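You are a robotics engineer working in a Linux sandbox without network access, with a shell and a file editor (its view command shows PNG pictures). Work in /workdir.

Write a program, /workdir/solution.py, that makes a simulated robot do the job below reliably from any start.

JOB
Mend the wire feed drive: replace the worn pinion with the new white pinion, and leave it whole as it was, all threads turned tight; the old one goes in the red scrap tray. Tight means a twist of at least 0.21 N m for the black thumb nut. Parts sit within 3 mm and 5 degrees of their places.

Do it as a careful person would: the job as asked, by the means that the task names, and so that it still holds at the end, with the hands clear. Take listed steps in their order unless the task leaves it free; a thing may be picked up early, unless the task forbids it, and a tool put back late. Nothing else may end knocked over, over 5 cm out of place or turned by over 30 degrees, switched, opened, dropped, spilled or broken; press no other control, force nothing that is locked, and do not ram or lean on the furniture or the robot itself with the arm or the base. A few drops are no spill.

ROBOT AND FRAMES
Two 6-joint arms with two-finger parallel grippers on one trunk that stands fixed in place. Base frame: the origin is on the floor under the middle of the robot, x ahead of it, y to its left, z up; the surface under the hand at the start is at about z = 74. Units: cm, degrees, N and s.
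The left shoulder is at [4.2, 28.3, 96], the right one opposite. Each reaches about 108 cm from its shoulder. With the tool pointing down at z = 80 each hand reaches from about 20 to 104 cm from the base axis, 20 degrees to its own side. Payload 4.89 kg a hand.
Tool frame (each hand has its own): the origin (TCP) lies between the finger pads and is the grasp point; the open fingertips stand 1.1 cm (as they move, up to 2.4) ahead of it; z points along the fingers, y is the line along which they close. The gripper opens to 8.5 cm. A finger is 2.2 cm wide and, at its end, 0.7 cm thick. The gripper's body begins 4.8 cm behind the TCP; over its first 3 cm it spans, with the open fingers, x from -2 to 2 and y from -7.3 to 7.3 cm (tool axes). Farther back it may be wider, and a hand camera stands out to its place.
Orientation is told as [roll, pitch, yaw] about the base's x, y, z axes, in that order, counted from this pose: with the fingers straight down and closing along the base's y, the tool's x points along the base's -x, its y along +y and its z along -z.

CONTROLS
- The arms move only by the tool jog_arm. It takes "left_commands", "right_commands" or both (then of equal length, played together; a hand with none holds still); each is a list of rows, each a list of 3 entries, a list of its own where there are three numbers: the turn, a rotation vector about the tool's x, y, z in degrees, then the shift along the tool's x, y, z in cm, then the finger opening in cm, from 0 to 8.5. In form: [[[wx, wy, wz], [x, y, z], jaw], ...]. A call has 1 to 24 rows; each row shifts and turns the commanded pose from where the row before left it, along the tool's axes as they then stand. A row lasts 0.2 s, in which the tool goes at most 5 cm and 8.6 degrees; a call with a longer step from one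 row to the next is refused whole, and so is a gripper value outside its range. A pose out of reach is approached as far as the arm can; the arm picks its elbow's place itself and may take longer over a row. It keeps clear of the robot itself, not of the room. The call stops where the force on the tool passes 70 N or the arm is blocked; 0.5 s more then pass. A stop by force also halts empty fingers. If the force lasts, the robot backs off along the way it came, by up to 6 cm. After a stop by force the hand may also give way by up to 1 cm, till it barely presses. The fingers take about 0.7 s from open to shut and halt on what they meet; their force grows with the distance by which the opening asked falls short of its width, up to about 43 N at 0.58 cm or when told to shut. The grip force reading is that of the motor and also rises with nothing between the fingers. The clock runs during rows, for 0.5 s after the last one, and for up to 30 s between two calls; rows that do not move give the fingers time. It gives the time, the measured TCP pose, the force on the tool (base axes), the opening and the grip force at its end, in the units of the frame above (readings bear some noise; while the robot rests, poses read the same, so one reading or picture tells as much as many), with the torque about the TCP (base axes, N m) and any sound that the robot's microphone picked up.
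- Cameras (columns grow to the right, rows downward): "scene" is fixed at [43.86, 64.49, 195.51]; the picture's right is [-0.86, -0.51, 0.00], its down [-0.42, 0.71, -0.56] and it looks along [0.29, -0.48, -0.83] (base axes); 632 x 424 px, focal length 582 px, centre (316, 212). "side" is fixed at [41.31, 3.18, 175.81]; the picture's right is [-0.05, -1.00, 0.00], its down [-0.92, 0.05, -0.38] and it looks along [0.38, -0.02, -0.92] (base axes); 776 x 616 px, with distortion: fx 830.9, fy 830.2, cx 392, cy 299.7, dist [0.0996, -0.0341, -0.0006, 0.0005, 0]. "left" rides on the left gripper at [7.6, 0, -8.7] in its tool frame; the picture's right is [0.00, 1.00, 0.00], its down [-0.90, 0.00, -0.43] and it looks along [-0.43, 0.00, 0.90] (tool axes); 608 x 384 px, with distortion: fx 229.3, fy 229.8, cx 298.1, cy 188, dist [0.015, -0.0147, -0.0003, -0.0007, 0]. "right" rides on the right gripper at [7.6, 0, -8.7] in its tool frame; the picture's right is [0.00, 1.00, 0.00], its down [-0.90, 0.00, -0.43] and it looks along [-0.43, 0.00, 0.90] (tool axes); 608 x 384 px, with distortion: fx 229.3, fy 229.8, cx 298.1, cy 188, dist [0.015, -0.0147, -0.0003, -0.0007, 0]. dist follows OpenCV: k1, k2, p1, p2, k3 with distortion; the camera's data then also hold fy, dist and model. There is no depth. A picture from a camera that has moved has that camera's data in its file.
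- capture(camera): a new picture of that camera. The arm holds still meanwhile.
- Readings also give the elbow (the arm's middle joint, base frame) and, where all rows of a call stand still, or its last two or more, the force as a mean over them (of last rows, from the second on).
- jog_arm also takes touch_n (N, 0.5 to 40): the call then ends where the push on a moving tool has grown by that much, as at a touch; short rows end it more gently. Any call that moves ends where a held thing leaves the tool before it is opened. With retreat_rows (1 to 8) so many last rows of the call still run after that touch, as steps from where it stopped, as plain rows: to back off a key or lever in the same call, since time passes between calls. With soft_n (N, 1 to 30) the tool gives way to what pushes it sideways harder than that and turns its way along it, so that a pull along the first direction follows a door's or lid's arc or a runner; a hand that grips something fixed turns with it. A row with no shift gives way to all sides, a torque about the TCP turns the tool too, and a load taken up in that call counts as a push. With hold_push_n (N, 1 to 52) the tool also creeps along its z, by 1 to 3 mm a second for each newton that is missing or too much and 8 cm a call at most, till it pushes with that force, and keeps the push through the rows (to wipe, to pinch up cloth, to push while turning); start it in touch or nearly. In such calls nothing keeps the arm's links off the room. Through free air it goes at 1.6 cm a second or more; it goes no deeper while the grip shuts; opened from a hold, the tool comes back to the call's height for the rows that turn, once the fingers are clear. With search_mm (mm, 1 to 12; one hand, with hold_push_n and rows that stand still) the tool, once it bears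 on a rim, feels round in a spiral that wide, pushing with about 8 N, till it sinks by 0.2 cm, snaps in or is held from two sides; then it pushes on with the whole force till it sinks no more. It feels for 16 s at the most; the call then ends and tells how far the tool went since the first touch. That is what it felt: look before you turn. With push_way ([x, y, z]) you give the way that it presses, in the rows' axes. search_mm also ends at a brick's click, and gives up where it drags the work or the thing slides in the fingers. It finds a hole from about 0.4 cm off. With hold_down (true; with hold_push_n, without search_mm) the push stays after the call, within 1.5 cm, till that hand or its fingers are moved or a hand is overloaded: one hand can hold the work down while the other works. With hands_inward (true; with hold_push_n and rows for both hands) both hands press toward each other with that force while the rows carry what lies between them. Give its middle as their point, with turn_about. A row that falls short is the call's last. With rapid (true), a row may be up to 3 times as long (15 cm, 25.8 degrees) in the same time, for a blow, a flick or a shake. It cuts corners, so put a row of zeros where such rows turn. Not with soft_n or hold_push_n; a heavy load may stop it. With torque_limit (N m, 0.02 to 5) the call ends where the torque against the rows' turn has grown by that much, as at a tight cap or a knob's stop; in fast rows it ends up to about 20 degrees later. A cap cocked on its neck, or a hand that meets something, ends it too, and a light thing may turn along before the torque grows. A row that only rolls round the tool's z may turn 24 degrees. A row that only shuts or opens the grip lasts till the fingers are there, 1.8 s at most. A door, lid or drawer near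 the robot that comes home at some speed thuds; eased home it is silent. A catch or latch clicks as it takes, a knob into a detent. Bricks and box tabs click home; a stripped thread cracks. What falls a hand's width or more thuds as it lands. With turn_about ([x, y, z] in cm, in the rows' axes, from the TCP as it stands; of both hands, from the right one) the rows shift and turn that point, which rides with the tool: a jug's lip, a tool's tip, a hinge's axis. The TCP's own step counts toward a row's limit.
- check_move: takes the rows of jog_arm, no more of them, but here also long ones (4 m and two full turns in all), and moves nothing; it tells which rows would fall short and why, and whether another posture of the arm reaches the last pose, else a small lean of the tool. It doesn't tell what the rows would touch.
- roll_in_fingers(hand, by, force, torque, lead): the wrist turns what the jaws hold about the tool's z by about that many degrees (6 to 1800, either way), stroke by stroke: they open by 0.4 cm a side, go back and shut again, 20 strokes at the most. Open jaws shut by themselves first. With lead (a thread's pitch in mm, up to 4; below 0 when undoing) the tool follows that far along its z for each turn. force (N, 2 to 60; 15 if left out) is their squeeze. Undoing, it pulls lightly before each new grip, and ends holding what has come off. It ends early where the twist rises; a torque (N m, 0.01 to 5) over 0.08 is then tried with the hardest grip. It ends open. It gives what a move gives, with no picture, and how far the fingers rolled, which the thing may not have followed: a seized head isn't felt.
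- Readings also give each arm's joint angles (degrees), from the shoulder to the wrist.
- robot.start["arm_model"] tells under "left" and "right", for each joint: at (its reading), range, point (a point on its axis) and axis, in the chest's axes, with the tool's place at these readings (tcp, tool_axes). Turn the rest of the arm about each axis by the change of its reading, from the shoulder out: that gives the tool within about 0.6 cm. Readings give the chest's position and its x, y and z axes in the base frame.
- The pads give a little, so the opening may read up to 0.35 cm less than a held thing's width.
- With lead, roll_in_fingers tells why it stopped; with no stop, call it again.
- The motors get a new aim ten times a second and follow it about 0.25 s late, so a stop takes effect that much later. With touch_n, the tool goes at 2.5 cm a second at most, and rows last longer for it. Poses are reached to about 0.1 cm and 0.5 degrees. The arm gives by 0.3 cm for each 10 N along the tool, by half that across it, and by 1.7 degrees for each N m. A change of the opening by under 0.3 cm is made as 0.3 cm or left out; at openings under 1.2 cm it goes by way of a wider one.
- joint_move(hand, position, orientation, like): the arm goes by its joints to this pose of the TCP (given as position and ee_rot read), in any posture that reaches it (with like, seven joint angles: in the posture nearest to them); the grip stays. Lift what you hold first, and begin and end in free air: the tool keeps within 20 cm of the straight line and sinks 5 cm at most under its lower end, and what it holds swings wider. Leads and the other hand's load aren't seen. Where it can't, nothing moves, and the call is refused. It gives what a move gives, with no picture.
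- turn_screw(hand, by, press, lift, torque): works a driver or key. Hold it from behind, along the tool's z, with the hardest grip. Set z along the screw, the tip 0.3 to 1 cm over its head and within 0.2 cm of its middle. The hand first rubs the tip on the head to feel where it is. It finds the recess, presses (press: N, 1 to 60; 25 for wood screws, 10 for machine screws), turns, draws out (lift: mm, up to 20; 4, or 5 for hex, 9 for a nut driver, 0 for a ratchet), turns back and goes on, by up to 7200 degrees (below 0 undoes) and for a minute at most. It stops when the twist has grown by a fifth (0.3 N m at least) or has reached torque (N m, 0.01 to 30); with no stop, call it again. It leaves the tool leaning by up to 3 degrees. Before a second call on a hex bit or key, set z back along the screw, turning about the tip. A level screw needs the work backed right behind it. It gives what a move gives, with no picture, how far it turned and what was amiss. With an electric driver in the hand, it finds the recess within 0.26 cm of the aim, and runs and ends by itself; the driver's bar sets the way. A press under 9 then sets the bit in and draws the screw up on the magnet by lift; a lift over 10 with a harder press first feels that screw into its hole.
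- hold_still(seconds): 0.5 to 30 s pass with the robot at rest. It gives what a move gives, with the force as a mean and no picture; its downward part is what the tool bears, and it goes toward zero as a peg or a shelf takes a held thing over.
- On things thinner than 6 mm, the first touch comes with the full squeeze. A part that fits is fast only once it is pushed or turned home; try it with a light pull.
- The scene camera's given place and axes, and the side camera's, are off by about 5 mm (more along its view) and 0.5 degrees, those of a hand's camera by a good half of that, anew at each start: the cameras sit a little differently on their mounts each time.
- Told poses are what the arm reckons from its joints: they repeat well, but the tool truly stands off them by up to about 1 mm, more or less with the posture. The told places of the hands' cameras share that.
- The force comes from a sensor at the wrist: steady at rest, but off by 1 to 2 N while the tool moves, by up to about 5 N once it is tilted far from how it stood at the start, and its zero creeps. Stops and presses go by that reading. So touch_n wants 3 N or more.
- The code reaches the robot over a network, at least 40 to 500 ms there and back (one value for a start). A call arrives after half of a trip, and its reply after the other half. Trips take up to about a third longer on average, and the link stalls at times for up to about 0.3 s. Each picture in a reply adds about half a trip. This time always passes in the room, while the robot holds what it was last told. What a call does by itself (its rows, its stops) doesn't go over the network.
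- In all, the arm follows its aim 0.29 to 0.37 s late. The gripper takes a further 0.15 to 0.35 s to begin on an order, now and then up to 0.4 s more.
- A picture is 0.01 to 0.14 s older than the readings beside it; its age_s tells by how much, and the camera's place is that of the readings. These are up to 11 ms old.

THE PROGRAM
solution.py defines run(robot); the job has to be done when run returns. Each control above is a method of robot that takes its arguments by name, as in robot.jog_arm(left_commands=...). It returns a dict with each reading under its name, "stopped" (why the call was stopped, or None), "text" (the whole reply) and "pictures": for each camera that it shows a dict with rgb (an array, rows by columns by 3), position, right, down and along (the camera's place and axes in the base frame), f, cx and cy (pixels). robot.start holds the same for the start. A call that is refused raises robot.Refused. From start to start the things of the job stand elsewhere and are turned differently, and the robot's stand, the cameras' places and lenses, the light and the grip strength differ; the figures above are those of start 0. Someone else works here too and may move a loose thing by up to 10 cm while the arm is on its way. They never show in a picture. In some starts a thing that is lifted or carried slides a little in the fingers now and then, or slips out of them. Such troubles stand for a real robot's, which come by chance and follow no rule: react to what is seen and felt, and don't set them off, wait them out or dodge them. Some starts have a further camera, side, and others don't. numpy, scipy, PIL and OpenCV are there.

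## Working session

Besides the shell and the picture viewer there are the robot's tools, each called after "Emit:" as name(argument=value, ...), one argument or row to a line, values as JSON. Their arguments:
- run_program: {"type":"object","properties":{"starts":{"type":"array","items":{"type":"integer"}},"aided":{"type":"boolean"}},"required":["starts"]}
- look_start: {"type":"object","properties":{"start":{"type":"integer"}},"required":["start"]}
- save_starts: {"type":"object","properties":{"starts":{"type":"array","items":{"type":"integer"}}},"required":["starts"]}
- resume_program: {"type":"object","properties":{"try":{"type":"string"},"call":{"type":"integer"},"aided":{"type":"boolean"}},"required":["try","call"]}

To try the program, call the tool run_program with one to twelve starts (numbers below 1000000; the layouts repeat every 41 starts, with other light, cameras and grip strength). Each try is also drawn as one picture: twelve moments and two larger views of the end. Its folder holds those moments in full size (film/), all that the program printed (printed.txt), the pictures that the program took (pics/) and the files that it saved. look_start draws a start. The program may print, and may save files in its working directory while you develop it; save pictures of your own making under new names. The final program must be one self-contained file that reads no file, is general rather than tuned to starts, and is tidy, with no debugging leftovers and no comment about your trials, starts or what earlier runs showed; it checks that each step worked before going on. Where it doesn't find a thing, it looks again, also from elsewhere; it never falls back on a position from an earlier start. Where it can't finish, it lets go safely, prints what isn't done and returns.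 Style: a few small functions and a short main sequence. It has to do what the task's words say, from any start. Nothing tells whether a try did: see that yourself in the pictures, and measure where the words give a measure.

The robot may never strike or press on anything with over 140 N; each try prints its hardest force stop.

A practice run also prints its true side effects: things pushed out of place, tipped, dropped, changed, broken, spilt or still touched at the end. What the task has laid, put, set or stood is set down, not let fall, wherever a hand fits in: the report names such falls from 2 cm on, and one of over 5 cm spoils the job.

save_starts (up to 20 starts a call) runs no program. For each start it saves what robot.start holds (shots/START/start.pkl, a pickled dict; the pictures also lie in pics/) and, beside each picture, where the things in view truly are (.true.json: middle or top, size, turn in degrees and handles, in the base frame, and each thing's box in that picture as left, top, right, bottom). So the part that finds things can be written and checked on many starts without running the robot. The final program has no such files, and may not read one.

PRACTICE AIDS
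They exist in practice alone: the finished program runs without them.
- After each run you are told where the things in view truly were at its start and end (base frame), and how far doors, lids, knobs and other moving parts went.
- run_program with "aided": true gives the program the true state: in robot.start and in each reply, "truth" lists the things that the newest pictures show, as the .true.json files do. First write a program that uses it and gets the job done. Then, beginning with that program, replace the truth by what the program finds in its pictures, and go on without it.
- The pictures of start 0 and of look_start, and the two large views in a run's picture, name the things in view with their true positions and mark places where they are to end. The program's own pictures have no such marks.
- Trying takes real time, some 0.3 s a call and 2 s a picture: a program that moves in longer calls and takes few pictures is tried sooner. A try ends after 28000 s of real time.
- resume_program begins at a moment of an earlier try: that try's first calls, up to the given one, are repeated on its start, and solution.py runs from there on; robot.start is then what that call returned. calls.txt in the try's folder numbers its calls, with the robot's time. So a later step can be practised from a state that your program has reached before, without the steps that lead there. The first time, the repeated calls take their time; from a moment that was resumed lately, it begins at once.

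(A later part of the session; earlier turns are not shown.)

```bash
cd /workdir && for d in runs/050_start*; do echo "== $d: $(cat $d/printed.txt | tr '\n' '|')"; done; ls runs/050_start277 runs/050_start277/film; sed -n 1,12p runs/050_start277/calls.txt | cut -c1-220; sed -n 420,820p solution.py
```

```text
== runs/050_start277: the fingers missed the worn pinion|
== runs/050_start278: the worn pinion slipped from the fingers|
== runs/050_start279: the fingers missed the worn pinion|
== runs/050_start280: 
== runs/050_start281: 
== runs/050_start282: 
== runs/050_start283: 
== runs/050_start284: 
== runs/050_start285: 
== runs/050_start287: 
== runs/050_start288: 
== runs/050_start40: 
runs/050_start277:
calls.txt
film
film.png
pics
printed.txt
solution.py

runs/050_start277/film:
00_0s.png
01_38s.png
02_82s.png
03_123s.png
04_177s.png
05_250s.png
06_393s.png
07_547s.png
08_730s.png
09_856s.png
10_1000s.png
11_1141s.png
1 2.9 s jog_arm
2 5.0 s jog_arm
3 5.0 s capture
4 10.1 s jog_arm
5 10.2 s capture
6 13.7 s jog_arm
7 13.8 s capture
8 17.4 s jog_arm
9 17.5 s capture
10 20.8 s jog_arm
11 20.9 s capture
12 23.9 s jog_arm
    """What is known of the table: the poses of the things on it, and the bare places."""

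    def __init__(self, parts):
        self.parts, self.places = parts, []
        self.drive = self.card = self.tray = None

    @property
    def table(self):
        return TABLE if self.drive is None else self.drive[2, 3]

    def bodies(self, but=None):
        """All that can hide something or be run into."""
        fixed = [(FRAME + FITTINGS, self.drive), (CARD, self.card), (TRAY + TRAY_LABEL, self.tray)]
        return [(shape, T) for shape, T in fixed + [p.body for p in self.parts if p is not but] if T is not None]

    def floor(self, points, part):
        """The height of what the part could lie on at each point: the table, the plate, the tray or another part."""
        others = [p.body for p in self.parts if p.colour != part.colour and (p.colour == "red" or self.on_table(p))]
        flats = [(shape, T) for shape, T in [(PLATE, self.drive), (TRAY[:1], self.tray), *others] if T is not None]
        return np.maximum(tops(flats, points), self.table)

    def on_table(self, part):
        return part.pose is not None and part.pose[2, 3] < self.table + PLATE_TOP - 2

    def near_drive(self, T, margin):
        return distance(PLATE, apply(inv(self.drive), [T[:3, 3]]) * [1, 1, 0]) <= margin

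    def over_tray(self, T):
        return self.tray is not None and (np.abs(apply(inv(self.tray), T[:3, 3])[:2]) < (4.7, 6.7)).all()

    def over_seat(self, part):
        """How far up its post the part sits (inf: it is not on its post)."""
        seat = self.drive @ part.seat
        turned = min(abs(yaw_of(inv(seat) @ part.pose @ pose(yaw=turn))) for turn in part.turns) * (len(part.turns) < 3)
        on_post = apart(seat, part.pose) < 0.3 and tilt_of(part.pose) < 5 and turned < 5
        return abs((part.pose - seat)[2, 3]) if on_post else np.inf


def whole_drive(parts):
    """The shape that the assembled drive shows from above."""
    shown = [p for p in parts if p.colour in ("black", "red", "brass")]
    return FRAME + [piece._replace(centre=apply(p.seat, piece.centre)) for p in shown for piece in p.shape]


# ------------------------------------------------------------------- the arm

class Trouble(Exception):
    """A step went wrong; a fresh look and another try may mend it."""


class OutOfReach(Trouble):
    """This hand cannot see or take a part; the other one may."""


def hand_pose(x, y, z, yaw=0.0, pitch=0.0, roll=0.0):
    return pose(x, y, z, roll, pitch, yaw) @ DOWN


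def between(A, B, length, angle=8):
    """The tool's poses on its way from A to B, no further apart than this length and angle."""
    a, b = numbers(A @ DOWN), numbers(B @ DOWN)
    count = max(norm((b - a)[:3]) / length, norm((b - a)[3:]) / angle, 1)
    return [pose(*each) @ DOWN for each in np.linspace(a, b, int(np.ceil(count)) + 1)]


class Arm:
    def __init__(self, robot, side):
        self.robot, self.side, self.outward = robot, side, 1 if side == "left" else -1
        self.other = None
        self.correction = np.eye(4)     # from the camera's told place to its true one
        self.part = self.hold = None    # what the fingers carry, and its pose in the tool's frame
        self.least_width = 0.0          # below which they have lost it
        self.sounds = []
        self.read(robot.start)
        self.home, self.jaw = self.tool, self.width

    def read(self, reply):
        self.tool = pose(*reply[f"{self.side}_position"], *reply[f"{self.side}_ee_rot"]) @ DOWN
        self.width = reply[f"{self.side}_grip_width"]
        self.twist = reply[f"{self.side}_wrist_torque"][2]
        self.stopped = reply.get("stopped") or ""
        self.sounds.append(reply.get("heard") or "")

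    def ask(self, control, **arguments):
        try:
            return control(**arguments)
        except self.robot.Refused as refusal:
            raise Trouble(f"the robot refused: {refusal}")

    def steps(self, goals, length, angle=8):
        """The steps that lead by way of these poses, each a pose in the tool's frame."""
        way = [self.tool]
        for goal in goals:
            way += between(way[-1], goal, length, angle)[1:]
        return [inv(A) @ B for A, B in zip(way, way[1:])]

    def commands(self, steps):
        turns = Rotation.from_matrix([step[:3, :3] for step in steps]).as_rotvec(degrees=True)
        rows = [[turn.tolist(), step[:3, 3].tolist(), float(min(self.jaw, 8.5))] for turn, step in zip(turns, steps)]
        return {f"{self.side}_commands": rows}

    def reaches(self, goal):
        text = self.ask(self.robot.check_move, **self.commands(self.steps([goal], 30, 60)))["text"]
        return "fall short" not in text

    def play(self, steps, **options):
        """Plays steps and tells whether they were stopped."""
        for first in range(0, len(steps), 24):
            self.read(self.ask(self.robot.jog_arm, **self.commands(steps[first:first + 24]), **options))
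            if self.part and (self.width < self.least_width or "left the tool" in self.stopped):
                raise Trouble(f"the {self.forget_part().name} slipped from the fingers")
            if self.stopped:
                return True
        return False

    def forget_part(self):
        part, self.part = self.part, None
        part.pose = self.tool @ self.hold
        return part

    def move(self, *goals, within=0.4):
        """Goes through free air by way of the given poses, and eases into the last."""
        for way in (goals, goals[-1:]):
            *steps, last = self.steps(way, 2.5 if self.part else 4.0)
            most = pose(*0.6 * numbers(last))
            if self.play([*steps, most, inv(most) @ last, np.eye(4)]):
                break
            if norm((self.tool - goals[-1])[:3, 3]) < within:
                return
        raise Trouble(f"the {self.side} hand did not get to {goals[-1][:3, 3].round()}")

    def feel(self, goal, force):
        """Goes slowly toward a pose until it meets that force. Tells whether it did."""
        return self.play(self.steps([goal], 0.3), touch_n=force)

    def spin(self, degrees, sink=0.0, per_row=24.0, **options):
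        """Rolls clockwise as seen from above while it sinks. Gives the degrees rolled."""
        rows, before = max(1, int(np.ceil(abs(degrees) / per_row))), yaw_of(self.tool)
        self.play([pose(z=sink / rows, yaw=degrees / rows)] * rows, **options)
        return before - yaw_of(self.tool)

    def grip(self, opening):
        self.jaw = opening
        self.play([np.eye(4)])

    def travel(self, goal, z, within=0.4):
        """Goes to a pose, and on the way keeps at height z or over it."""
        rise = [raised(self.tool, z)] if self.tool[2, 3] < z - 0.3 else []
        self.move(*rise, *([raised(goal, z)] if goal[2, 3] < z else []), goal, within=within)

    def look_from(self, goal, z):
        self.jaw = 8.5
        self.travel(goal, z, within=np.inf)
        picture = self.ask(self.robot.capture, camera=self.side)["pictures"][self.side]
        return View(picture, self.tool, self.width, self.correction)


# ------------------------------------------------------------------- finding

FINGERTIPS = 2.38   # shut, ahead of the tool's origin
SEARCH = [(-12, 0), (2, 17), (2, -17), (-24, 16), (-24, -16), (-10, 36), (-10, -34), (8, 0)]


def survey(arm, bench, places):
    """Wide views of the table from these places, one after the other."""
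    for x, y in places:
        yield arm.look_from(hand_pose(x, y, bench.table + 32, pitch=-15), bench.table + TRAVEL)


def drive_in(view, shape):
    """The drive's pose if the view shows it, going by its red bar."""
    guesses = [raised(T, TABLE) @ pose(yaw=turn) for T, length, width in view.patches("red", TABLE + BAR_TOP, 3.5)
               if 8.5 < length < 12.5 and width < 6.5 for turn in (0, 180)]
    fits = [fit([view], shape, T, (1, 1, 0.5, 0, 0, 10), (9, 7, 5, 4, 3, 2, 2)) for T in guesses]
    fits = [(found, T) for T, _, found, sought in fits if found > max(0.35 * sought, 25)]
    return max(fits, key=lambda pair: pair[0])[1] if fits else None


def tray_in(view, table):
    """The tray's pose if the view shows it whole."""
    for T, length, width in view.patches("red", table + 3, 1.0):
        corners = apply(T, [[-5, -7, 0], [-5, 7, 0], [5, -7, 0], [5, 7, 0]])
        if 12.5 < length < 17.5 and 8.5 < width < 13 and view.shows(corners, []).all():
            return fit([view], TRAY, raised(T, table), (1, 1, 0, 0, 0, 8), (9, 6, 4, 3, 2))[0]
    return None


def card_in(views, drive):
    """The pose of the instruction card's foot: the stretch behind the drive along which the mat is cut off."""
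    feet = product(range(14, 31), range(-20, 21, 2), range(-24, 25, 3))
    poses = drive @ np.array([pose(x, y, yaw=yaw) for x, y, yaw in feet])

    def bare(x, ys):
        return sum(view.sample(view.colours["mat"], poses[:, :3] @ [x, y, 0, 1]) * 1 for view, y in product(views, ys))

    along, beside = range(-20, 21, 2), (-26, -24, -22, 22, 24, 26)
    return poses[np.argmax(bare(-1, along) - bare(1, along) + bare(1, beside))]


def views_round(arm, T, yaws):
    x, y, z = T[:3, 3] + [0, 0, TRAVEL]
    return [arm.look_from(hand_pose(x, y + 2.5 * (-1) ** k, z + 0.5, yaw), z) for k, yaw in enumerate(yaws)]


def calibrate(arm, views, shape, T):
    """Learns from views all round a thing both where it is and where the camera sits on the hand."""
    spread = (1, 1, 0, 0, 0, 3, 0.3, 0.3, 0.3, 0.4, 0.4, 0.4)
    start = np.mean([best_shifted([view], shape, [T])[1] for view in views], axis=0)
    T, correction, found, sought = fit(views, shape, start, spread, (16, 16, 12, 12, 9, 9, 7, 5, 4, 3, 2, 2, 2))
    if found <= 0.45 * sought:
        raise Trouble(f"the {arm.side} camera's views do not agree")
    arm.correction = views[0].correction @ correction
    return T


def find_drive(arm, bench):
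    """Finds the drive by eye and its height by touch."""
    shape = whole_drive(bench.parts)
    for view in survey(arm, bench, [(66, 12), (66, 32), (66, -8), (54, 12), (76, 22)]):
        T = drive_in(view, shape)
        if T is not None:
            break
    else:
        raise Trouble("the drive was not found")
    views = views_round(arm, raised(T, TABLE), (-135, -45, 45, 130))
    T = calibrate(arm, views, shape, raised(T, TABLE))
    tips_on_bar = T @ hand_pose(0, 0, BAR_TOP + FINGERTIPS, 90)
    arm.grip(0.0)
    arm.travel(pose(z=2) @ tips_on_bar, TABLE + TRAVEL)
    if not arm.feel(pose(z=-2) @ tips_on_bar, 4):
        raise Trouble("the drive was not felt where it was seen")
    bench.drive = calibrate(arm, views, shape, pose(z=(arm.tool - tips_on_bar)[2, 3]) @ T)
    bench.card = card_in(views, bench.drive)
    arm.move(raised(arm.tool, bench.table + TRAVEL))
    for part in bench.parts:
        if part.settled:
            part.pose = bench.drive @ part.seat
    return True


def find_tray(arm, bench):
    """Finds the tray. The first time, the hand also learns from it where its camera sits."""
    x, y = (bench.drive @ pose(0, 30 * arm.outward) if bench.tray is None else bench.tray)[:2, 3]
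    for view in survey(arm, bench, [(x - 8, y), (x - 8, y - 15), (x - 8, y + 15), (x - 20, y)]):
        T = tray_in(view, bench.table)
        if T is not None:
            bench.tray = calibrate(arm, views_round(arm, T, (-120, -40, 40, 120)), TRAY, T) if bench.tray is None else T
            return True
    raise Trouble("the tray was not found")


def find_bare_places(arm, bench):
    """Notes where the mat in front of the drive is bare."""
    view = arm.look_from(bench.drive @ hand_pose(-16, 0, TRAVEL + 8), bench.table + TRAVEL)
    patch = np.mgrid[-3:3.1:0.3, -3:3.1:0.3, 0:1].reshape(3, -1).T
    places = [bench.drive @ pose(x, y) for x in range(-28, -13, 2) for y in range(-24, 33, 2)]
    bench.places = [T for T in places
                    if (view.sample(view.colours["mat"], apply(T, patch)) & view.shows(apply(T, patch), [])).all()]


def spots(view, bench, part):
    """Places 3 cm apart, each on its floor, where the view shows the part's colour on nothing that is known."""
    grid = np.mgrid[-45:25:0.25, -60:60:0.25, 0:1]
    points = apply(bench.drive, grid.reshape(3, -1).T)
    points[:, 2] = bench.floor(points, part) + 1
    seen = view.sample(view.colours[part.colour], points)
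    seen[seen] = view.shows(points[seen], bench.bodies(but=part), 0.5)
    on_drive = points[:, 2] > bench.table + PLATE_TOP
    lumps = label((seen & ~on_drive).reshape(grid.shape[1:]))[0].ravel()
    seen &= on_drive | (np.bincount(lumps)[lumps] < 1200)
    cells, counts = np.unique(np.round(points[seen] / (3, 3, 0.1)) * (3, 3, 0.1), axis=0, return_counts=True)
    return {(x, y, z - 1) for x, y, z in cells[counts > 7]}


def lying_poses(part):
    """For each way in which the part can lie on a level floor: its poses, with its middle over the origin."""
    span = norm(np.subtract(*bounds(part.shape, np.eye(4))))
    for roll, pitch in ((0, 0), *part.rests):
        T = pose(roll=roll, pitch=pitch)
        low, high = bounds(part.shape, T)
        if pitch % 180 or len(part.turns) < 3:
            yaws = np.arange(0, 360, 50 / span)
        else:
            yaws = range(0, 24, 4) if part.shape[0].teeth else [0]
        yield [pose(yaw=yaw) @ pose(*-(low + high)[:2] / 2, -low[2]) @ T for yaw in yaws]


def leaning_poses(part, T):
    """Poses near T that a part may take where it leans on something."""
    middle, floor = pose(*apply(T, part.shape[0].centre)), bounds(part.shape, T)[0][2]
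    return [rested(part.shape, middle @ pose(roll=roll, pitch=pitch) @ inv(middle) @ T, floor + rise)
            for roll, pitch, rise in product(range(-30, 31, 15), range(-30, 31, 15), (0, 0.8))]


def can_lie(bench, part, T):
    """Whether the part would neither float at T nor stick in something."""
    others = bench.bodies(but=part)
    ground = max(bench.table, *tops(others, apply(T, [part.shape[0].centre]), 0.5))
    return bounds(part.shape, T)[0][2] < ground + 1.3 and gap((part.shape, T), others) > -0.5


def guesses(views, bench, part, near):
    """The likeliest poses of the part near a place, each with its spread and the trust that it deserves."""
    turn = 10 * (part.turns != ROUND)
    yield bench.drive @ part.seat, (0.1, 0.1, 0.5, 0, 0, turn), 1.3
    yield bench.drive @ part.seat @ pose(z=0.75), (0.1, 0.1, 0.2, 0, 0, turn), 1.15     # on its post, but not home
    places = [pose(*spot) for spot in set().union(*[spots(view, bench, part) for view in views])]
    ranked = [best_shifted(views, part.shape, place @ np.array(poses))
              for place, poses in product(places, lying_poses(part)) if apart(place, near) < 8]
    tried = []
    for _, T in sorted(ranked, key=lambda pair: -pair[0]):
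        if len(tried) < 8 and all(norm(T - other) > 0.6 for other in tried) and can_lie(bench, part, T):
            tried.append(T)
            yield T, (0.3, 0.3, 0.03, 0, 0, 10 * (tilt_of(T) % 180 > 1) or turn), 1.0
            if gap((part.shape, T), bench.bodies(but=part)) < 0.3:
                _, T = best_shifted(views, part.shape, leaning_poses(part, T))
                if can_lie(bench, part, T):
                    yield T, (0.3, 0.3, 0.3, 8, 8, 8), 0.85


def colours_seen(view, part, T, others):
    """Whether the part's colour is seen, for each pixel that it would cover at T, and for each pixel round those."""
    corners = view.project(apply(T, edges(part.shape)[0]))
    low, high = np.clip([corners.min(0) - 8, corners.max(0) + 8], 0, view.size - 1).astype(int)
    pixels = np.mgrid[low[0]:high[0] + 1, low[1]:high[1] + 1].reshape(2, -1).T
    rays = view.rays(pixels)
    rest = depth([view.hand, *others], view.eye, rays)
    inner, outer = (depth([(part.shape, T)], view.eye, rays, margin) < rest for margin in (0, 0.6))
    coloured = view.colours[part.colour][pixels[:, 1], pixels[:, 0]]
    return coloured[inner], coloured[outer & ~inner]


def rate(views, bench, part, start, spread, trust):
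    """Fits the part to the views. Gives a score, above zero if it is believable, and the pose."""
    others = bench.bodies(but=part)
    T, _, found, sought = fit(views, part.shape, start, spread, (5, 4, 3, 2, 2), others)
    if sought < 15:
        return 0.0, T
    colours = [colours_seen(view, part, T, others) for view in views]
    inner, outer = (np.concatenate([[0], *each]) for each in zip(*colours))
    support = sum(view.support(part.shape, T, others, np.zeros((1, 2)))[0] for view in views)
    score = found + support - 0.5 * sought + 0.6 * np.sqrt(len(inner)) * (inner.mean() - outer.mean())
    least_colour = 0.2 if score > 35 else 0.4   # bright metal can look like the mat, so a clear outline needs less
    return score * trust * (inner.mean() > least_colour), T


def part_in(views, bench, part, near):
    """The part's pose if the views show it near a place."""
    for view in views:
        view.discount(bench.bodies(but=part))
    ratings = [rate(views, bench, part, *guess) for guess in guesses(views, bench, part, near)]
    score, T = max(ratings, key=lambda pair: pair[0])
    return T if score > 0 else None


def leads(arm, bench, part):
    """Where to look closely for a part: where it was last, then where wide views show its colour, low places first."""
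    last, places = bench.drive if part.pose is None else part.pose, []
    if part.pose is not None:
        yield last
    for x, y in SEARCH:
        view = arm.look_from(bench.drive @ hand_pose(x, arm.outward * y, TRAVEL + 8), bench.table + TRAVEL)
        places = sorted(places + [pose(*spot) for spot in spots(view, bench, part)], key=lambda T: apart(T, last))
        yield from (T for T in places if T[2, 3] < bench.table + LOW)
    yield from places


def close_views(arm, bench, part, T):
    """Views from both sides of a place, low where there is room; after a miss, from elsewhere than before."""
    back = max(apply(inv(bench.card), T[:3, 3])[0] + 7, 0) + 3 * (len(part.misses) % 3)
    stands = [hand_pose(T[0, 3] - back, T[1, 3] + side, bench.table + 10) for side in (5, -5)]
    if any(bench.near_drive(T, 9) or not arm.reaches(T) for T in stands):
        stands = [raised(T, bench.table + TRAVEL) for T in stands]
    return [arm.look_from(stands[0], bench.table + TRAVEL), arm.look_from(stands[1], stands[1][2, 3])]


def inspect(arm, bench, part, near):
    """Looks closely for a part near a place, and for neighbours that have moved. Tells whether it is there."""
    views = close_views(arm, bench, part, near)
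    for other in bench.parts:
        if other is not part and bench.on_table(other) and apart(other.pose, near) < 10:
            if rate(views, bench, other, other.pose, (0.3, 0.3, 0.03), 1.0)[0] <= 0:
                other.pose = None
    T = part_in(views, bench, part, near)
    if T is None:
        return False
    part.pose = T
    for other in bench.parts:
        if other.pose is None and bench.on_table(part):
            other.pose = part_in(views, bench, other, T)
    return True


def find(arm, bench, part):
    """Finds where a part is and how it lies. After four misses it looks everywhere else instead."""
    looked = [part.pose] if len(part.misses) % 5 == 4 and part.pose is not None else []
    for lead in leads(arm, bench, part):
        if all(apart(lead, T) > 5 for T in looked):
            looked.append(lead)
            if inspect(arm, bench, part, lead) and (apart(part.pose, lead) < 4 or inspect(arm, bench, part, part.pose)):
                part.searches = 0
```

View /workdir/runs/050_start40/film.png

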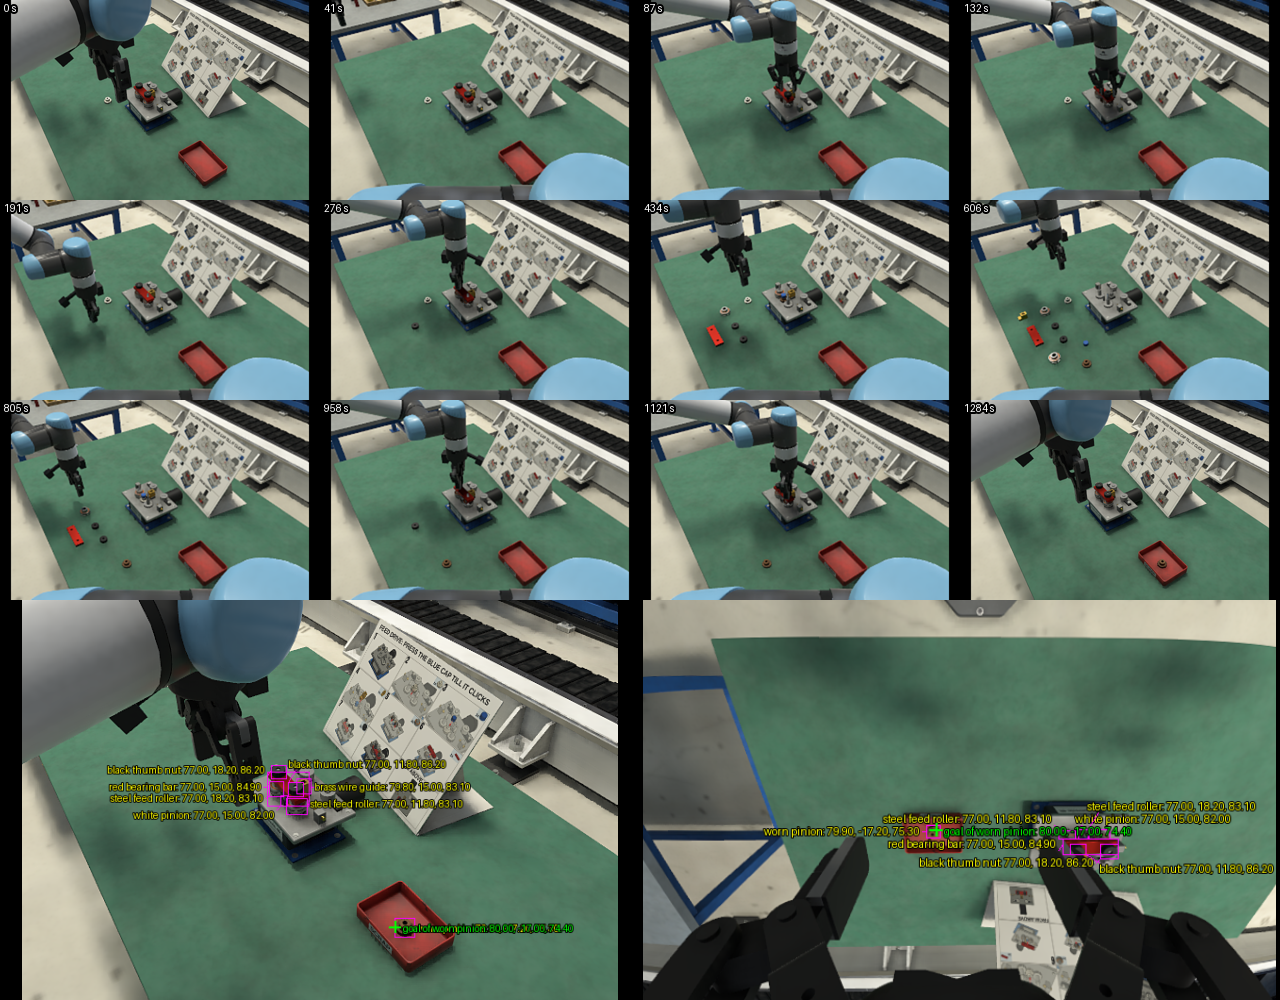

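View /workdir/runs/050_start278/film.png

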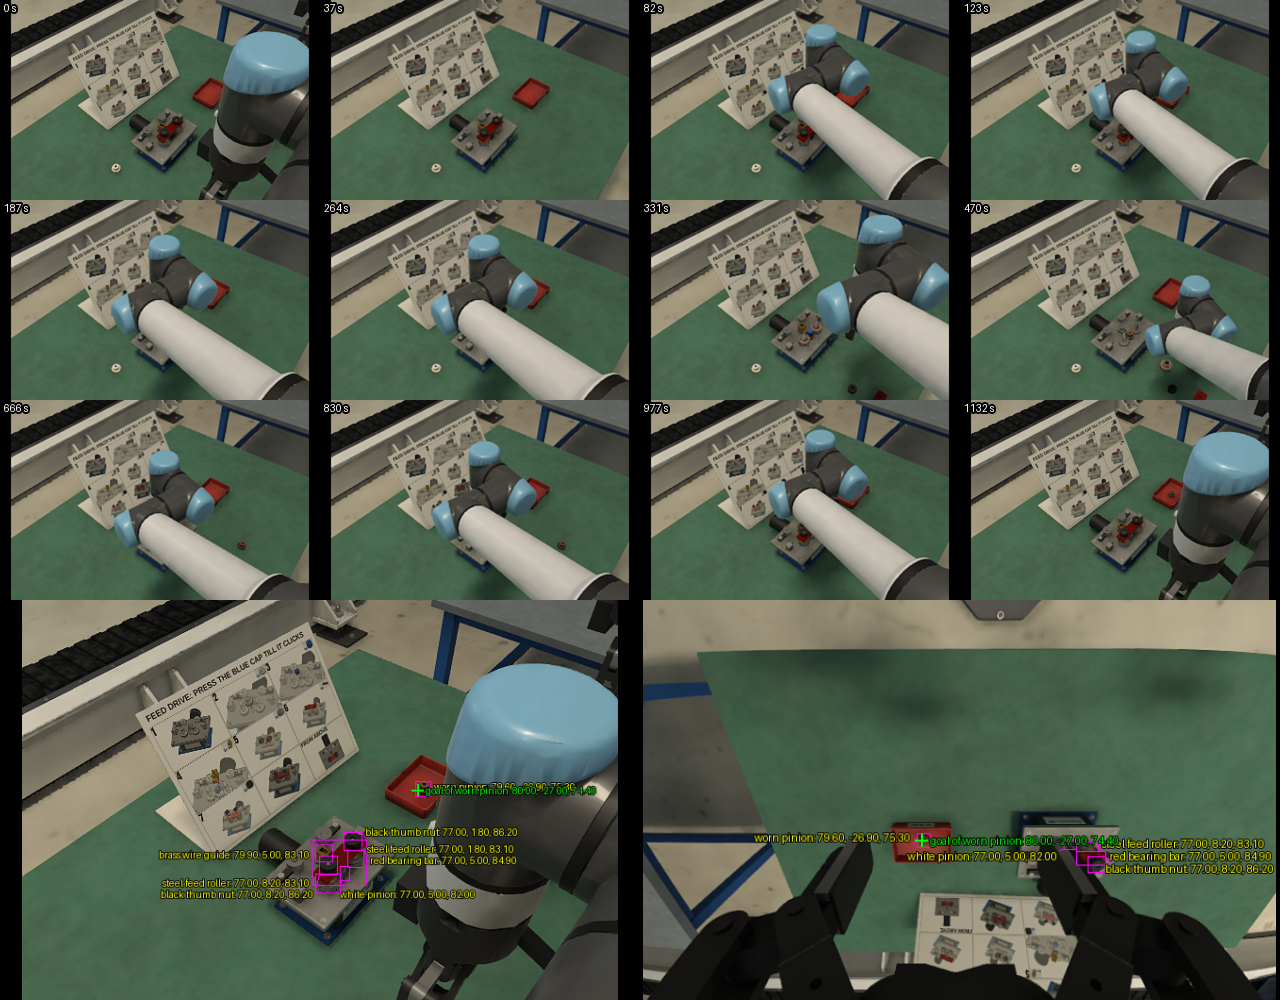

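```bash
cd /workdir && sed -n 820,1220p solution.py
```

```text
                part.searches = 0
                return True
    part.misses, part.searches = (*part.misses, arm.tool), part.searches + 1
    raise OutOfReach(f"the {arm.side} hand did not find the {part.name}")


# ------------------------------------------------------------------ handling

YAW_LIMIT = 135
PLAY = 1.1                      # by which the fingers are wider than a part as they come
LEAD, THREAD = 0.125, 2200      # of the nuts: cm a turn, and degrees from first thread to tight
TIGHT, FIRM = 0.26, 0.38        # N m: the least twist that will do, and the one aimed at
WOBBLE = [(r * np.cos(a), r * np.sin(a)) for r, count in ((0, 1), (0.17, 6), (0.32, 10))
          for a in np.arange(count) * 2 * np.pi / count]


def room(bench, part, tool, width):
    """The gap that the open hand has at this pose, up to 1 cm; below zero too if it would shut on something else."""
    wide, narrow = (gap((gripper(opening), tool), bench.bodies(but=part)) for opening in (width + PLAY, width))
    return min(wide, narrow + 0.15, 1.0)


def times_missed(part, tool):
    return sum(norm(tool - T) < 1.5 for T in part.misses)


def proper_grasp(arm, bench, part):
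    """The tool's pose for the grip with which the part is put in, if it can be had."""
    usual = yaw_of(bench.drive @ part.seat @ part.grip)
    tools = [part.pose @ pose(yaw=turn) @ part.grip for turn in part.turns]
    tools.sort(key=lambda tool: abs(yaw_of(tool) - usual))
    if bench.over_seat(part) < 1.5:
        return tools[0]
    if tilt_of(part.pose) > 1 or part.pose[2, 3] > bench.table + 0.6:
        return None
    rooms = [(room(bench, part, tool, part.width), tool) for tool in tools
             if abs(yaw_of(tool)) <= YAW_LIMIT and not times_missed(part, tool)]
    rooms.sort(key=lambda pair: -pair[0])
    return next((tool for free, tool in rooms if free > 0.05 and arm.reaches(tool)), None)


def any_grasps(part):
    """Ways to take a part however it lies: the tool's pose, the width between the fingers, and how awkward it is."""
    up = part.pose[:3, 2]
    is_lying = abs(up[2]) < 0.95
    along = np.degrees(np.arctan2(up[1], up[0])) if is_lying else yaw_of(part.pose)
    styles = [(0, 0.9), *product(range(-30, 31, 15), [3.0])]
    for turn in range(0, 360, 30):
        heading = pose(*apply(part.pose, part.shape[0].centre), yaw=along + turn)
        _, ys, zs = rim(part.shape, inv(heading) @ part.pose).T
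        is_skew = turn % 90 > 0 and (is_lying or len(part.turns) < 3)
        for (pitch, deepest), x, y in product(styles, (0, -0.7, 0.7), (0, -0.35, 0.35)):
            lean = np.sin(np.radians(pitch))
            z = max(zs.min() + 0.2 + 1.1 * abs(lean), zs.max() - deepest, -1.0)
            middle, width = (ys[zs > z].min() + ys[zs > z].max()) / 2, np.ptp(ys[zs > z])
            tips = heading @ hand_pose(x - 1.3 * lean, middle + y, z, 0, pitch)
            if width < 6 and abs(yaw_of(tips)) <= YAW_LIMIT:
                yield tips @ pose(z=-FINGERTIPS), width, width + 10 * z + 20 * abs(x) + 150 * abs(y) + 80 * is_skew


def shut(arm, part, width, slack=0.35):
    arm.grip(0.0)
    if abs(arm.width - width) > slack:
        raise Trouble(f"the fingers missed the {part.name}")


def close_on(arm, bench, part, tool, width, slack=0.35):
    """Brings the open fingers down round the part and shuts them."""
    part.misses += (tool,)
    arm.jaw = width + PLAY
    is_cramped = bench.near_drive(tool, 2) or room(bench, part, tool, width) < 0.5
    top = bench.table + CLEAR if is_cramped else bounds(*part.body)[1][2] + 1
    arm.travel(tool @ pose(z=-max(top + FINGERTIPS - tool[2, 3], 1)), bench.table + TRAVEL)
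    arm.feel(tool, 8)
    off = (inv(tool) @ arm.tool)[:3, 3]
    if off[2] < -slack:
        raise Trouble(f"the fingers met something over the {part.name}")
    arm.hold = inv(tool @ pose(off[0], 0, off[2])) @ part.pose
    shut(arm, part, width, slack)


def passing(arm, bench, tool):
    """The tool's pose, brought to the height at which the hand and its load pass over all that is there."""
    points = np.vstack([apply(tool, edges(gripper(arm.width))[0]), apply(tool @ arm.hold, edges(arm.part.shape)[0])])
    needed = np.clip(tops(bench.bodies(but=arm.part), points, 1.0), bench.table + LOW, bench.table + CLEAR)
    return pose(z=(needed - points[:, 2]).max()) @ tool


def lift(arm, bench, part):
    """Takes charge of the gripped part. At the drive, draws it up by feel, and puts it back if it catches."""
    arm.part, arm.least_width, part.settled = part, arm.width - 0.8, False
    start, top = arm.tool, passing(arm, bench, arm.tool)
    if bench.on_table(part):    # back the way the hand came, out from under the plate's edge
        top = start @ pose(z=(top - start)[2, 3] / start[2, 2])
    if bench.near_drive(part.pose, 2) and arm.feel(top, 30 if bench.over_seat(part) < 1.5 else 10):
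        arm.feel(start, 15)
        raise Trouble(f"the {arm.forget_part().name} does not come off")
    part.misses = ()


def carry(arm, bench, tool):
    """Carries the held part until the tool is over this pose, no higher than the things on the way demand."""
    line = between(arm.tool, tool, 1.2)
    heights = [passing(arm, bench, T)[2, 3] for T in line]
    safe = maximum_filter1d(heights, 3, mode="nearest")
    corners = [k for k in range(len(line)) if k in (0, len(line) - 1) or np.ptp(safe[k - 1:k + 2]) > 0.1]
    arm.move(*[raised(line[k], safe[k]) for k in corners], raised(tool, heights[-1]))


def held_at(arm, place):
    """The held part's pose at a place, turned as the part allows so that the hand stands as usual."""
    usual = yaw_of(arm.part.seat @ arm.part.grip)
    poses = [place @ pose(yaw=turn) for turn in arm.part.turns]
    return min(poses, key=lambda T: abs(yaw_of(T @ inv(arm.hold)) - usual))


def set_down(arm, bench, tool):
    """Lowers the held part until it stands, which should be with the tool at this pose, and lets go."""
    carry(arm, bench, tool)
    touched = arm.feel(pose(z=-1) @ tool, 4)
    if not touched or (arm.tool - tool)[2, 3] > 1.5:
        bench.places = [T for T in bench.places if apart(T, tool) > 5]
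        raise Trouble(f"the {arm.part.name} did not meet the ground where it should")
    arm.forget_part()
    arm.grip(arm.width + PLAY)
    arm.move(arm.tool @ pose(z=-3))


def free_place(arm, bench, part, hold, turned, toward):
    """The tool's pose, turned like the given one, that sets the part on a bare place with room round it."""
    tool = pose(*-(turned @ hold)[:3, 3]) @ turned
    tool = pose(z=-min(bounds(part.shape, tool @ hold)[0][2], bounds(gripper(2), tool)[0][2])) @ tool
    others = bench.bodies(but=part)
    for spacing, place in product((5, 3), sorted(bench.places, key=lambda place: apart(place, toward))):
        T = pose(*place[:3, 3]) @ tool
        if gap((part.shape, T @ hold), others) > spacing and gap((gripper(5), T), others) > 1 and arm.reaches(T):
            return T
    raise Trouble("there is no bare place on the table")


def park(arm, bench, toward):
    is_proper = tilt_of(arm.part.grip @ arm.hold) < 1
    turned = held_at(arm, bench.drive) @ inv(arm.hold) if is_proper else arm.tool
    set_down(arm, bench, free_place(arm, bench, arm.part, arm.hold, turned, toward))


def way_out(bench, part, tool, grasp, width):
    """The level shift, free for the part and for the fingers on it, after which a grasp has the most room."""
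    def merit(way):
        path, others = [pose(*k * way, 0.3) for k in (0.25, 0.5, 0.75, 1)], bench.bodies(but=part)
        tightest = min(gap((shape, T @ at), others) for T in path for shape, at in (part.body, (gripper(0), tool)))
        falls = np.ptp(bench.floor(np.array([tool[:3, 3], tool[:3, 3] + [*way, 0]]), part)) > 2
        return (6 * min(tightest, 0.1) + room(bench, part, pose(*way) @ grasp, width)
                - 9 * falls - times_missed(part, pose(*way) @ tool))

    ways = [r * np.array([np.cos(a), np.sin(a)]) for r in (5, 3, 1.5) for a in np.radians(range(0, 360, 20))]
    return pose(*max(ways, key=merit))


def slide_out(arm, bench, part, grasp, width):
    """Slides a part that the fingers cannot get round to a freer place, with the fingertips on its top."""
    low, high = bounds(*part.body)
    tools = [hand_pose(*(low + high)[:2] / 2, high[2] + FINGERTIPS, yaw) @ pose(x=shift)
             for shift, yaw in product((0, -0.5, 0.5), (0, 90, -90))]
    tool = max(tools, key=lambda tool: room(bench, part, tool, 0))
    slide = way_out(bench, part, tool, grasp, width)
    arm.jaw, part.misses = 0.0, (*part.misses, slide @ tool)
    arm.travel(raised(tool, bench.table + TRAVEL), bench.table + TRAVEL)
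    if arm.feel(tool @ pose(z=0.5), 5) and (arm.tool - tool)[2, 3] < 2.5:
        arm.play([np.eye(4)] * 5 + arm.steps([slide @ arm.tool], 0.4), hold_push_n=7, soft_n=15)
        part.pose = slide @ part.pose
    arm.move(arm.tool @ pose(z=-3))


def turn_up(arm, bench, part):
    """Moves a part that lies badly to a bare place, and turns it toward upright as far as one grip allows."""
    find_bare_places(arm, bench)
    leans = [(pitch, 0) for pitch in range(-30, 61, 15)] + [(0, -30), (0, 30)]
    ends, plans = [hand_pose(0, 0, 0, 90 * arm.outward, *lean) for lean in leans], []
    for tool, width, awkward in any_grasps(part):
        doubt = awkward + 200 * max(0, 0.5 - room(bench, part, tool, width)) + 40 * times_missed(part, tool)
        costs = [tilt_of(end @ inv(tool) @ part.pose) + tilt_of(end @ DOWN) / 20 for end in ends]
        plans.append((min(costs) + doubt, tool, width, ends[np.argmin(costs)]))
    for cost, tool, width, end in sorted(plans, key=lambda plan: plan[0]):
        if arm.reaches(tool):
            is_hemmed_in = bench.on_table(part) and room(bench, part, tool, width) < 0
            if len(part.misses) % 2 == 0 and (part.misses or is_hemmed_in):
                return slide_out(arm, bench, part, tool, width)
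            place = free_place(arm, bench, part, inv(tool) @ part.pose, end, part.pose)
            close_on(arm, bench, part, tool, width, slack=0.45 * width)
            lift(arm, bench, part)
            return set_down(arm, bench, place)
    raise OutOfReach(f"the {arm.side} hand does not reach the {part.name}")


def fetch(arm, bench, part):
    """Takes a part by its proper grip and tells so; where that cannot be had, puts it more handily instead."""
    tool = proper_grasp(arm, bench, part)
    if tool is None:
        turn_up(arm, bench, part)
        return False
    close_on(arm, bench, part, tool, part.width)
    lift(arm, bench, part)
    return True


def insert(arm, bench, slack):
    """Threads the held part onto its post and lowers it to within slack of its seat."""
    tool = held_at(arm, bench.drive @ arm.part.seat) @ inv(arm.hold)
    carry(arm, bench, tool)
    for x, y in WOBBLE:
        if x or y:
            arm.move(pose(z=0.7) @ arm.tool, raised(tool @ pose(x, y), arm.tool[2, 3] + 0.7))
        arm.feel(pose(z=-0.8) @ tool @ pose(x, y), 8)
        if (arm.tool - tool)[2, 3] < slack:
            return
    raise Trouble(f"the {arm.part.name} does not go onto its post")


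def stroke(arm, bench, nut, yaw, **options):
    """Turns the gripped nut until the hand has this yaw, following it along its thread."""
    height = (nut.pose - bench.drive @ nut.seat)[2, 3]
    degrees = yaw_of(arm.tool) - yaw
    sink = np.clip(LEAD * degrees / 360, min(height - 1, 0), max(height, 0))
    turned = arm.spin(degrees, sink, **options)
    nut.pose = pose(z=-sink * turned / degrees) @ nut.pose
    return abs(turned)


def take_new_grip(arm, nut, yaw):
    arm.grip(nut.width + PLAY)
    arm.spin(yaw_of(arm.tool) - yaw, (arm.tool - nut.pose @ nut.grip)[2, 3])
    shut(arm, nut, nut.width)


def unscrew(arm, bench, nut):
    """Turns a nut back, stroke by stroke, until a light pull lifts it."""
    close_on(arm, bench, nut, hand_pose(*(nut.pose @ nut.grip)[:3, 3], -YAW_LIMIT), nut.width)
    nut.settled, turned = False, 0.0
    while turned < 2 * THREAD:
        turned += stroke(arm, bench, nut, YAW_LIMIT)
        if bench.over_seat(nut) > 0.6 and not arm.feel(pose(z=0.7) @ arm.tool, 6):
            arm.hold = inv(nut.grip)
            return lift(arm, bench, nut)
        take_new_grip(arm, nut, -YAW_LIMIT)
    raise Trouble(f"the {nut.name} does not come off its thread")


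def twist_up(arm, nut):
    """Turns a nut in small steps until it is firm or the fingers slide round it. Tells whether it is tight."""
    arm.grip(nut.width + PLAY)
    zero, twists, best = arm.twist, [0.0, 0.0], 0.0
    take_new_grip(arm, nut, YAW_LIMIT)
    for step in range(30):
        arm.play([pose(yaw=3), np.eye(4), np.eye(4)])
        twists.append(arm.twist - zero)
        best = max(best, np.mean(twists[-3:]))
        if best > FIRM or step > 12 and best < 0.1:
            break
    return best > TIGHT


def screw_on(arm, bench, nut):
    """Turns the nut that is gripped on its stud until it is tight."""
    turned = 0.0
    while turned < 2 * THREAD:
        take_new_grip(arm, nut, YAW_LIMIT)
        per_row = 24 if bench.over_seat(nut) > 0.3 else 8
        turned += 20 + stroke(arm, bench, nut, -YAW_LIMIT, per_row=per_row, torque_limit=0.2)
        if arm.stopped and twist_up(arm, nut):
            return
    raise Trouble(f"the {nut.name} does not get tight")


def let_go(arm, bench):
    """Frees the hand and raises it; what it holds is set down first, on a bare place or else on what is under it."""
    for tries_left in (3, 2, 1, 0):
        try:
            if arm.part and tries_left:
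                park(arm, bench, arm.tool)
            elif arm.part:
                arm.feel(raised(arm.tool, bench.table), 4)
        except Trouble as trouble:
            print(trouble)
    if arm.part:
        arm.forget_part()
    arm.grip(max(arm.width + PLAY, arm.jaw))
    arm.play(arm.steps([raised(arm.tool, max(arm.tool[2, 3], bench.table + TRAVEL))], 2.0))


def stand_by(arm, bench):
    """Takes the hand out of the other's way."""
    aside = hand_pose(48, 54 * arm.outward, bench.table + 33)
    if apart(arm.tool, aside) > 2:
        arm.travel(aside, bench.table + TRAVEL, within=np.inf)


# ------------------------------------------------------------------- the job

TRIES, SEARCHES = 20, 6     # at most: for one step, and of the whole table for one part
HANDOVER = pose(60, -4)     # both hands reach the table here


def take_off(arm, bench, part):
    """Takes a part off the drive. Done once it is seen clear of it."""
    if part.misses or not part.settled:
        find(arm, bench, part)
        if bench.on_table(part):
            return True
    find_bare_places(arm, bench)
    if part.colour == "black" and bench.over_seat(part) < 1.1:
        unscrew(arm, bench, part)
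    elif not fetch(arm, bench, part):
        return False
    park(arm, bench, HANDOVER if part.colour == "brown" else bench.drive @ pose(-20, 4))
    return False


def put_on(arm, bench, part):
    """Fetches a part and makes it fast. Done once it is seen in its seat."""
    find(arm, bench, part)
    if bench.over_seat(part) < 0.3 and (part.settled or part.colour not in ("black", "blue")):
        return True
    if part.colour == "black" and bench.over_seat(part) < 1.1:
        close_on(arm, bench, part, hand_pose(*(part.pose @ part.grip)[:3, 3], YAW_LIMIT), part.width)
    elif fetch(arm, bench, part):
        arm.sounds.clear()
        insert(arm, bench, {"black": 1.05, "blue": 0.7}.get(part.colour, 0.8))
        if part.colour == "blue":
            arm.feel(pose(z=-3) @ arm.tool, 25)
            part.settled = any("snap" in sound or "click" in sound for sound in arm.sounds)
        part.pose = raised(bench.drive @ part.seat, arm.forget_part().pose[2, 3])
    else:
        return False
    if part.colour == "black":
        screw_on(arm, bench, part)
        part.settled = True
    let_go(arm, bench)
    return False


def scrap(arm, bench, part):
    """Stands a part in the tray. Done once it is seen there; if it slipped in, it is set anew where the hand fits."""
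    find_tray(arm, bench)
    find(arm, bench, part)
    if bench.over_tray(part.pose) and (part.settled or proper_grasp(arm, bench, part) is None):
        return True
    if fetch(arm, bench, part):
        set_down(arm, bench, held_at(arm, bench.tray @ pose(z=TRAY_FLOOR)) @ inv(arm.hold))
        part.settled = True
    return False


def hand_over(arm, bench, part):
    """Brings a part to where both hands reach it."""
    find_bare_places(arm, bench)
    find(arm, bench, part)
    if fetch(arm, bench, part):
        park(arm, bench, HANDOVER)


def attempt(bench, step, arm, *parts):
    """Tries a step once and tells whether its aim is reached."""
    try:
        stand_by(arm.other, bench)
        return step(arm, bench, *parts)
    except Trouble as trouble:
        print(trouble)
        let_go(arm, bench)
        if isinstance(trouble, OutOfReach) and step is not hand_over:
            attempt(bench, hand_over, arm.other, *parts)
        return False


def carry_out(bench, step, arm, *parts):
    """Tries a step until its aim is reached or there is no more hope. Tells whether it is reached."""
    for _ in range(TRIES):
        if attempt(bench, step, arm, *parts):
            return True
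        if any(part.searches >= SEARCHES for part in parts):
            break
    return False


def run(robot):
    left, right = Arm(robot, "left"), Arm(robot, "right")
    left.other, right.other = right, left
    old, new = make_parts()
    *kept, worn = old
    bench = Bench([*old, new])
    steps = [(find_drive, left), (find_tray, right), (find, left, new), *[(take_off, left, part) for part in old],
             *[(put_on, left, part) for part in [new, *reversed(kept)]], (scrap, right, worn)]
    try:
        while steps and carry_out(bench, *steps[0]):
            steps.pop(0)
        for arm in (right, left):
            arm.travel(arm.home, bench.table + TRAVEL, within=np.inf)
    except Trouble as trouble:
        print(trouble)
    for step, _, *parts in steps:
        print("not done:", step.__name__.replace("_", " "), *[part.name for part in parts])
```

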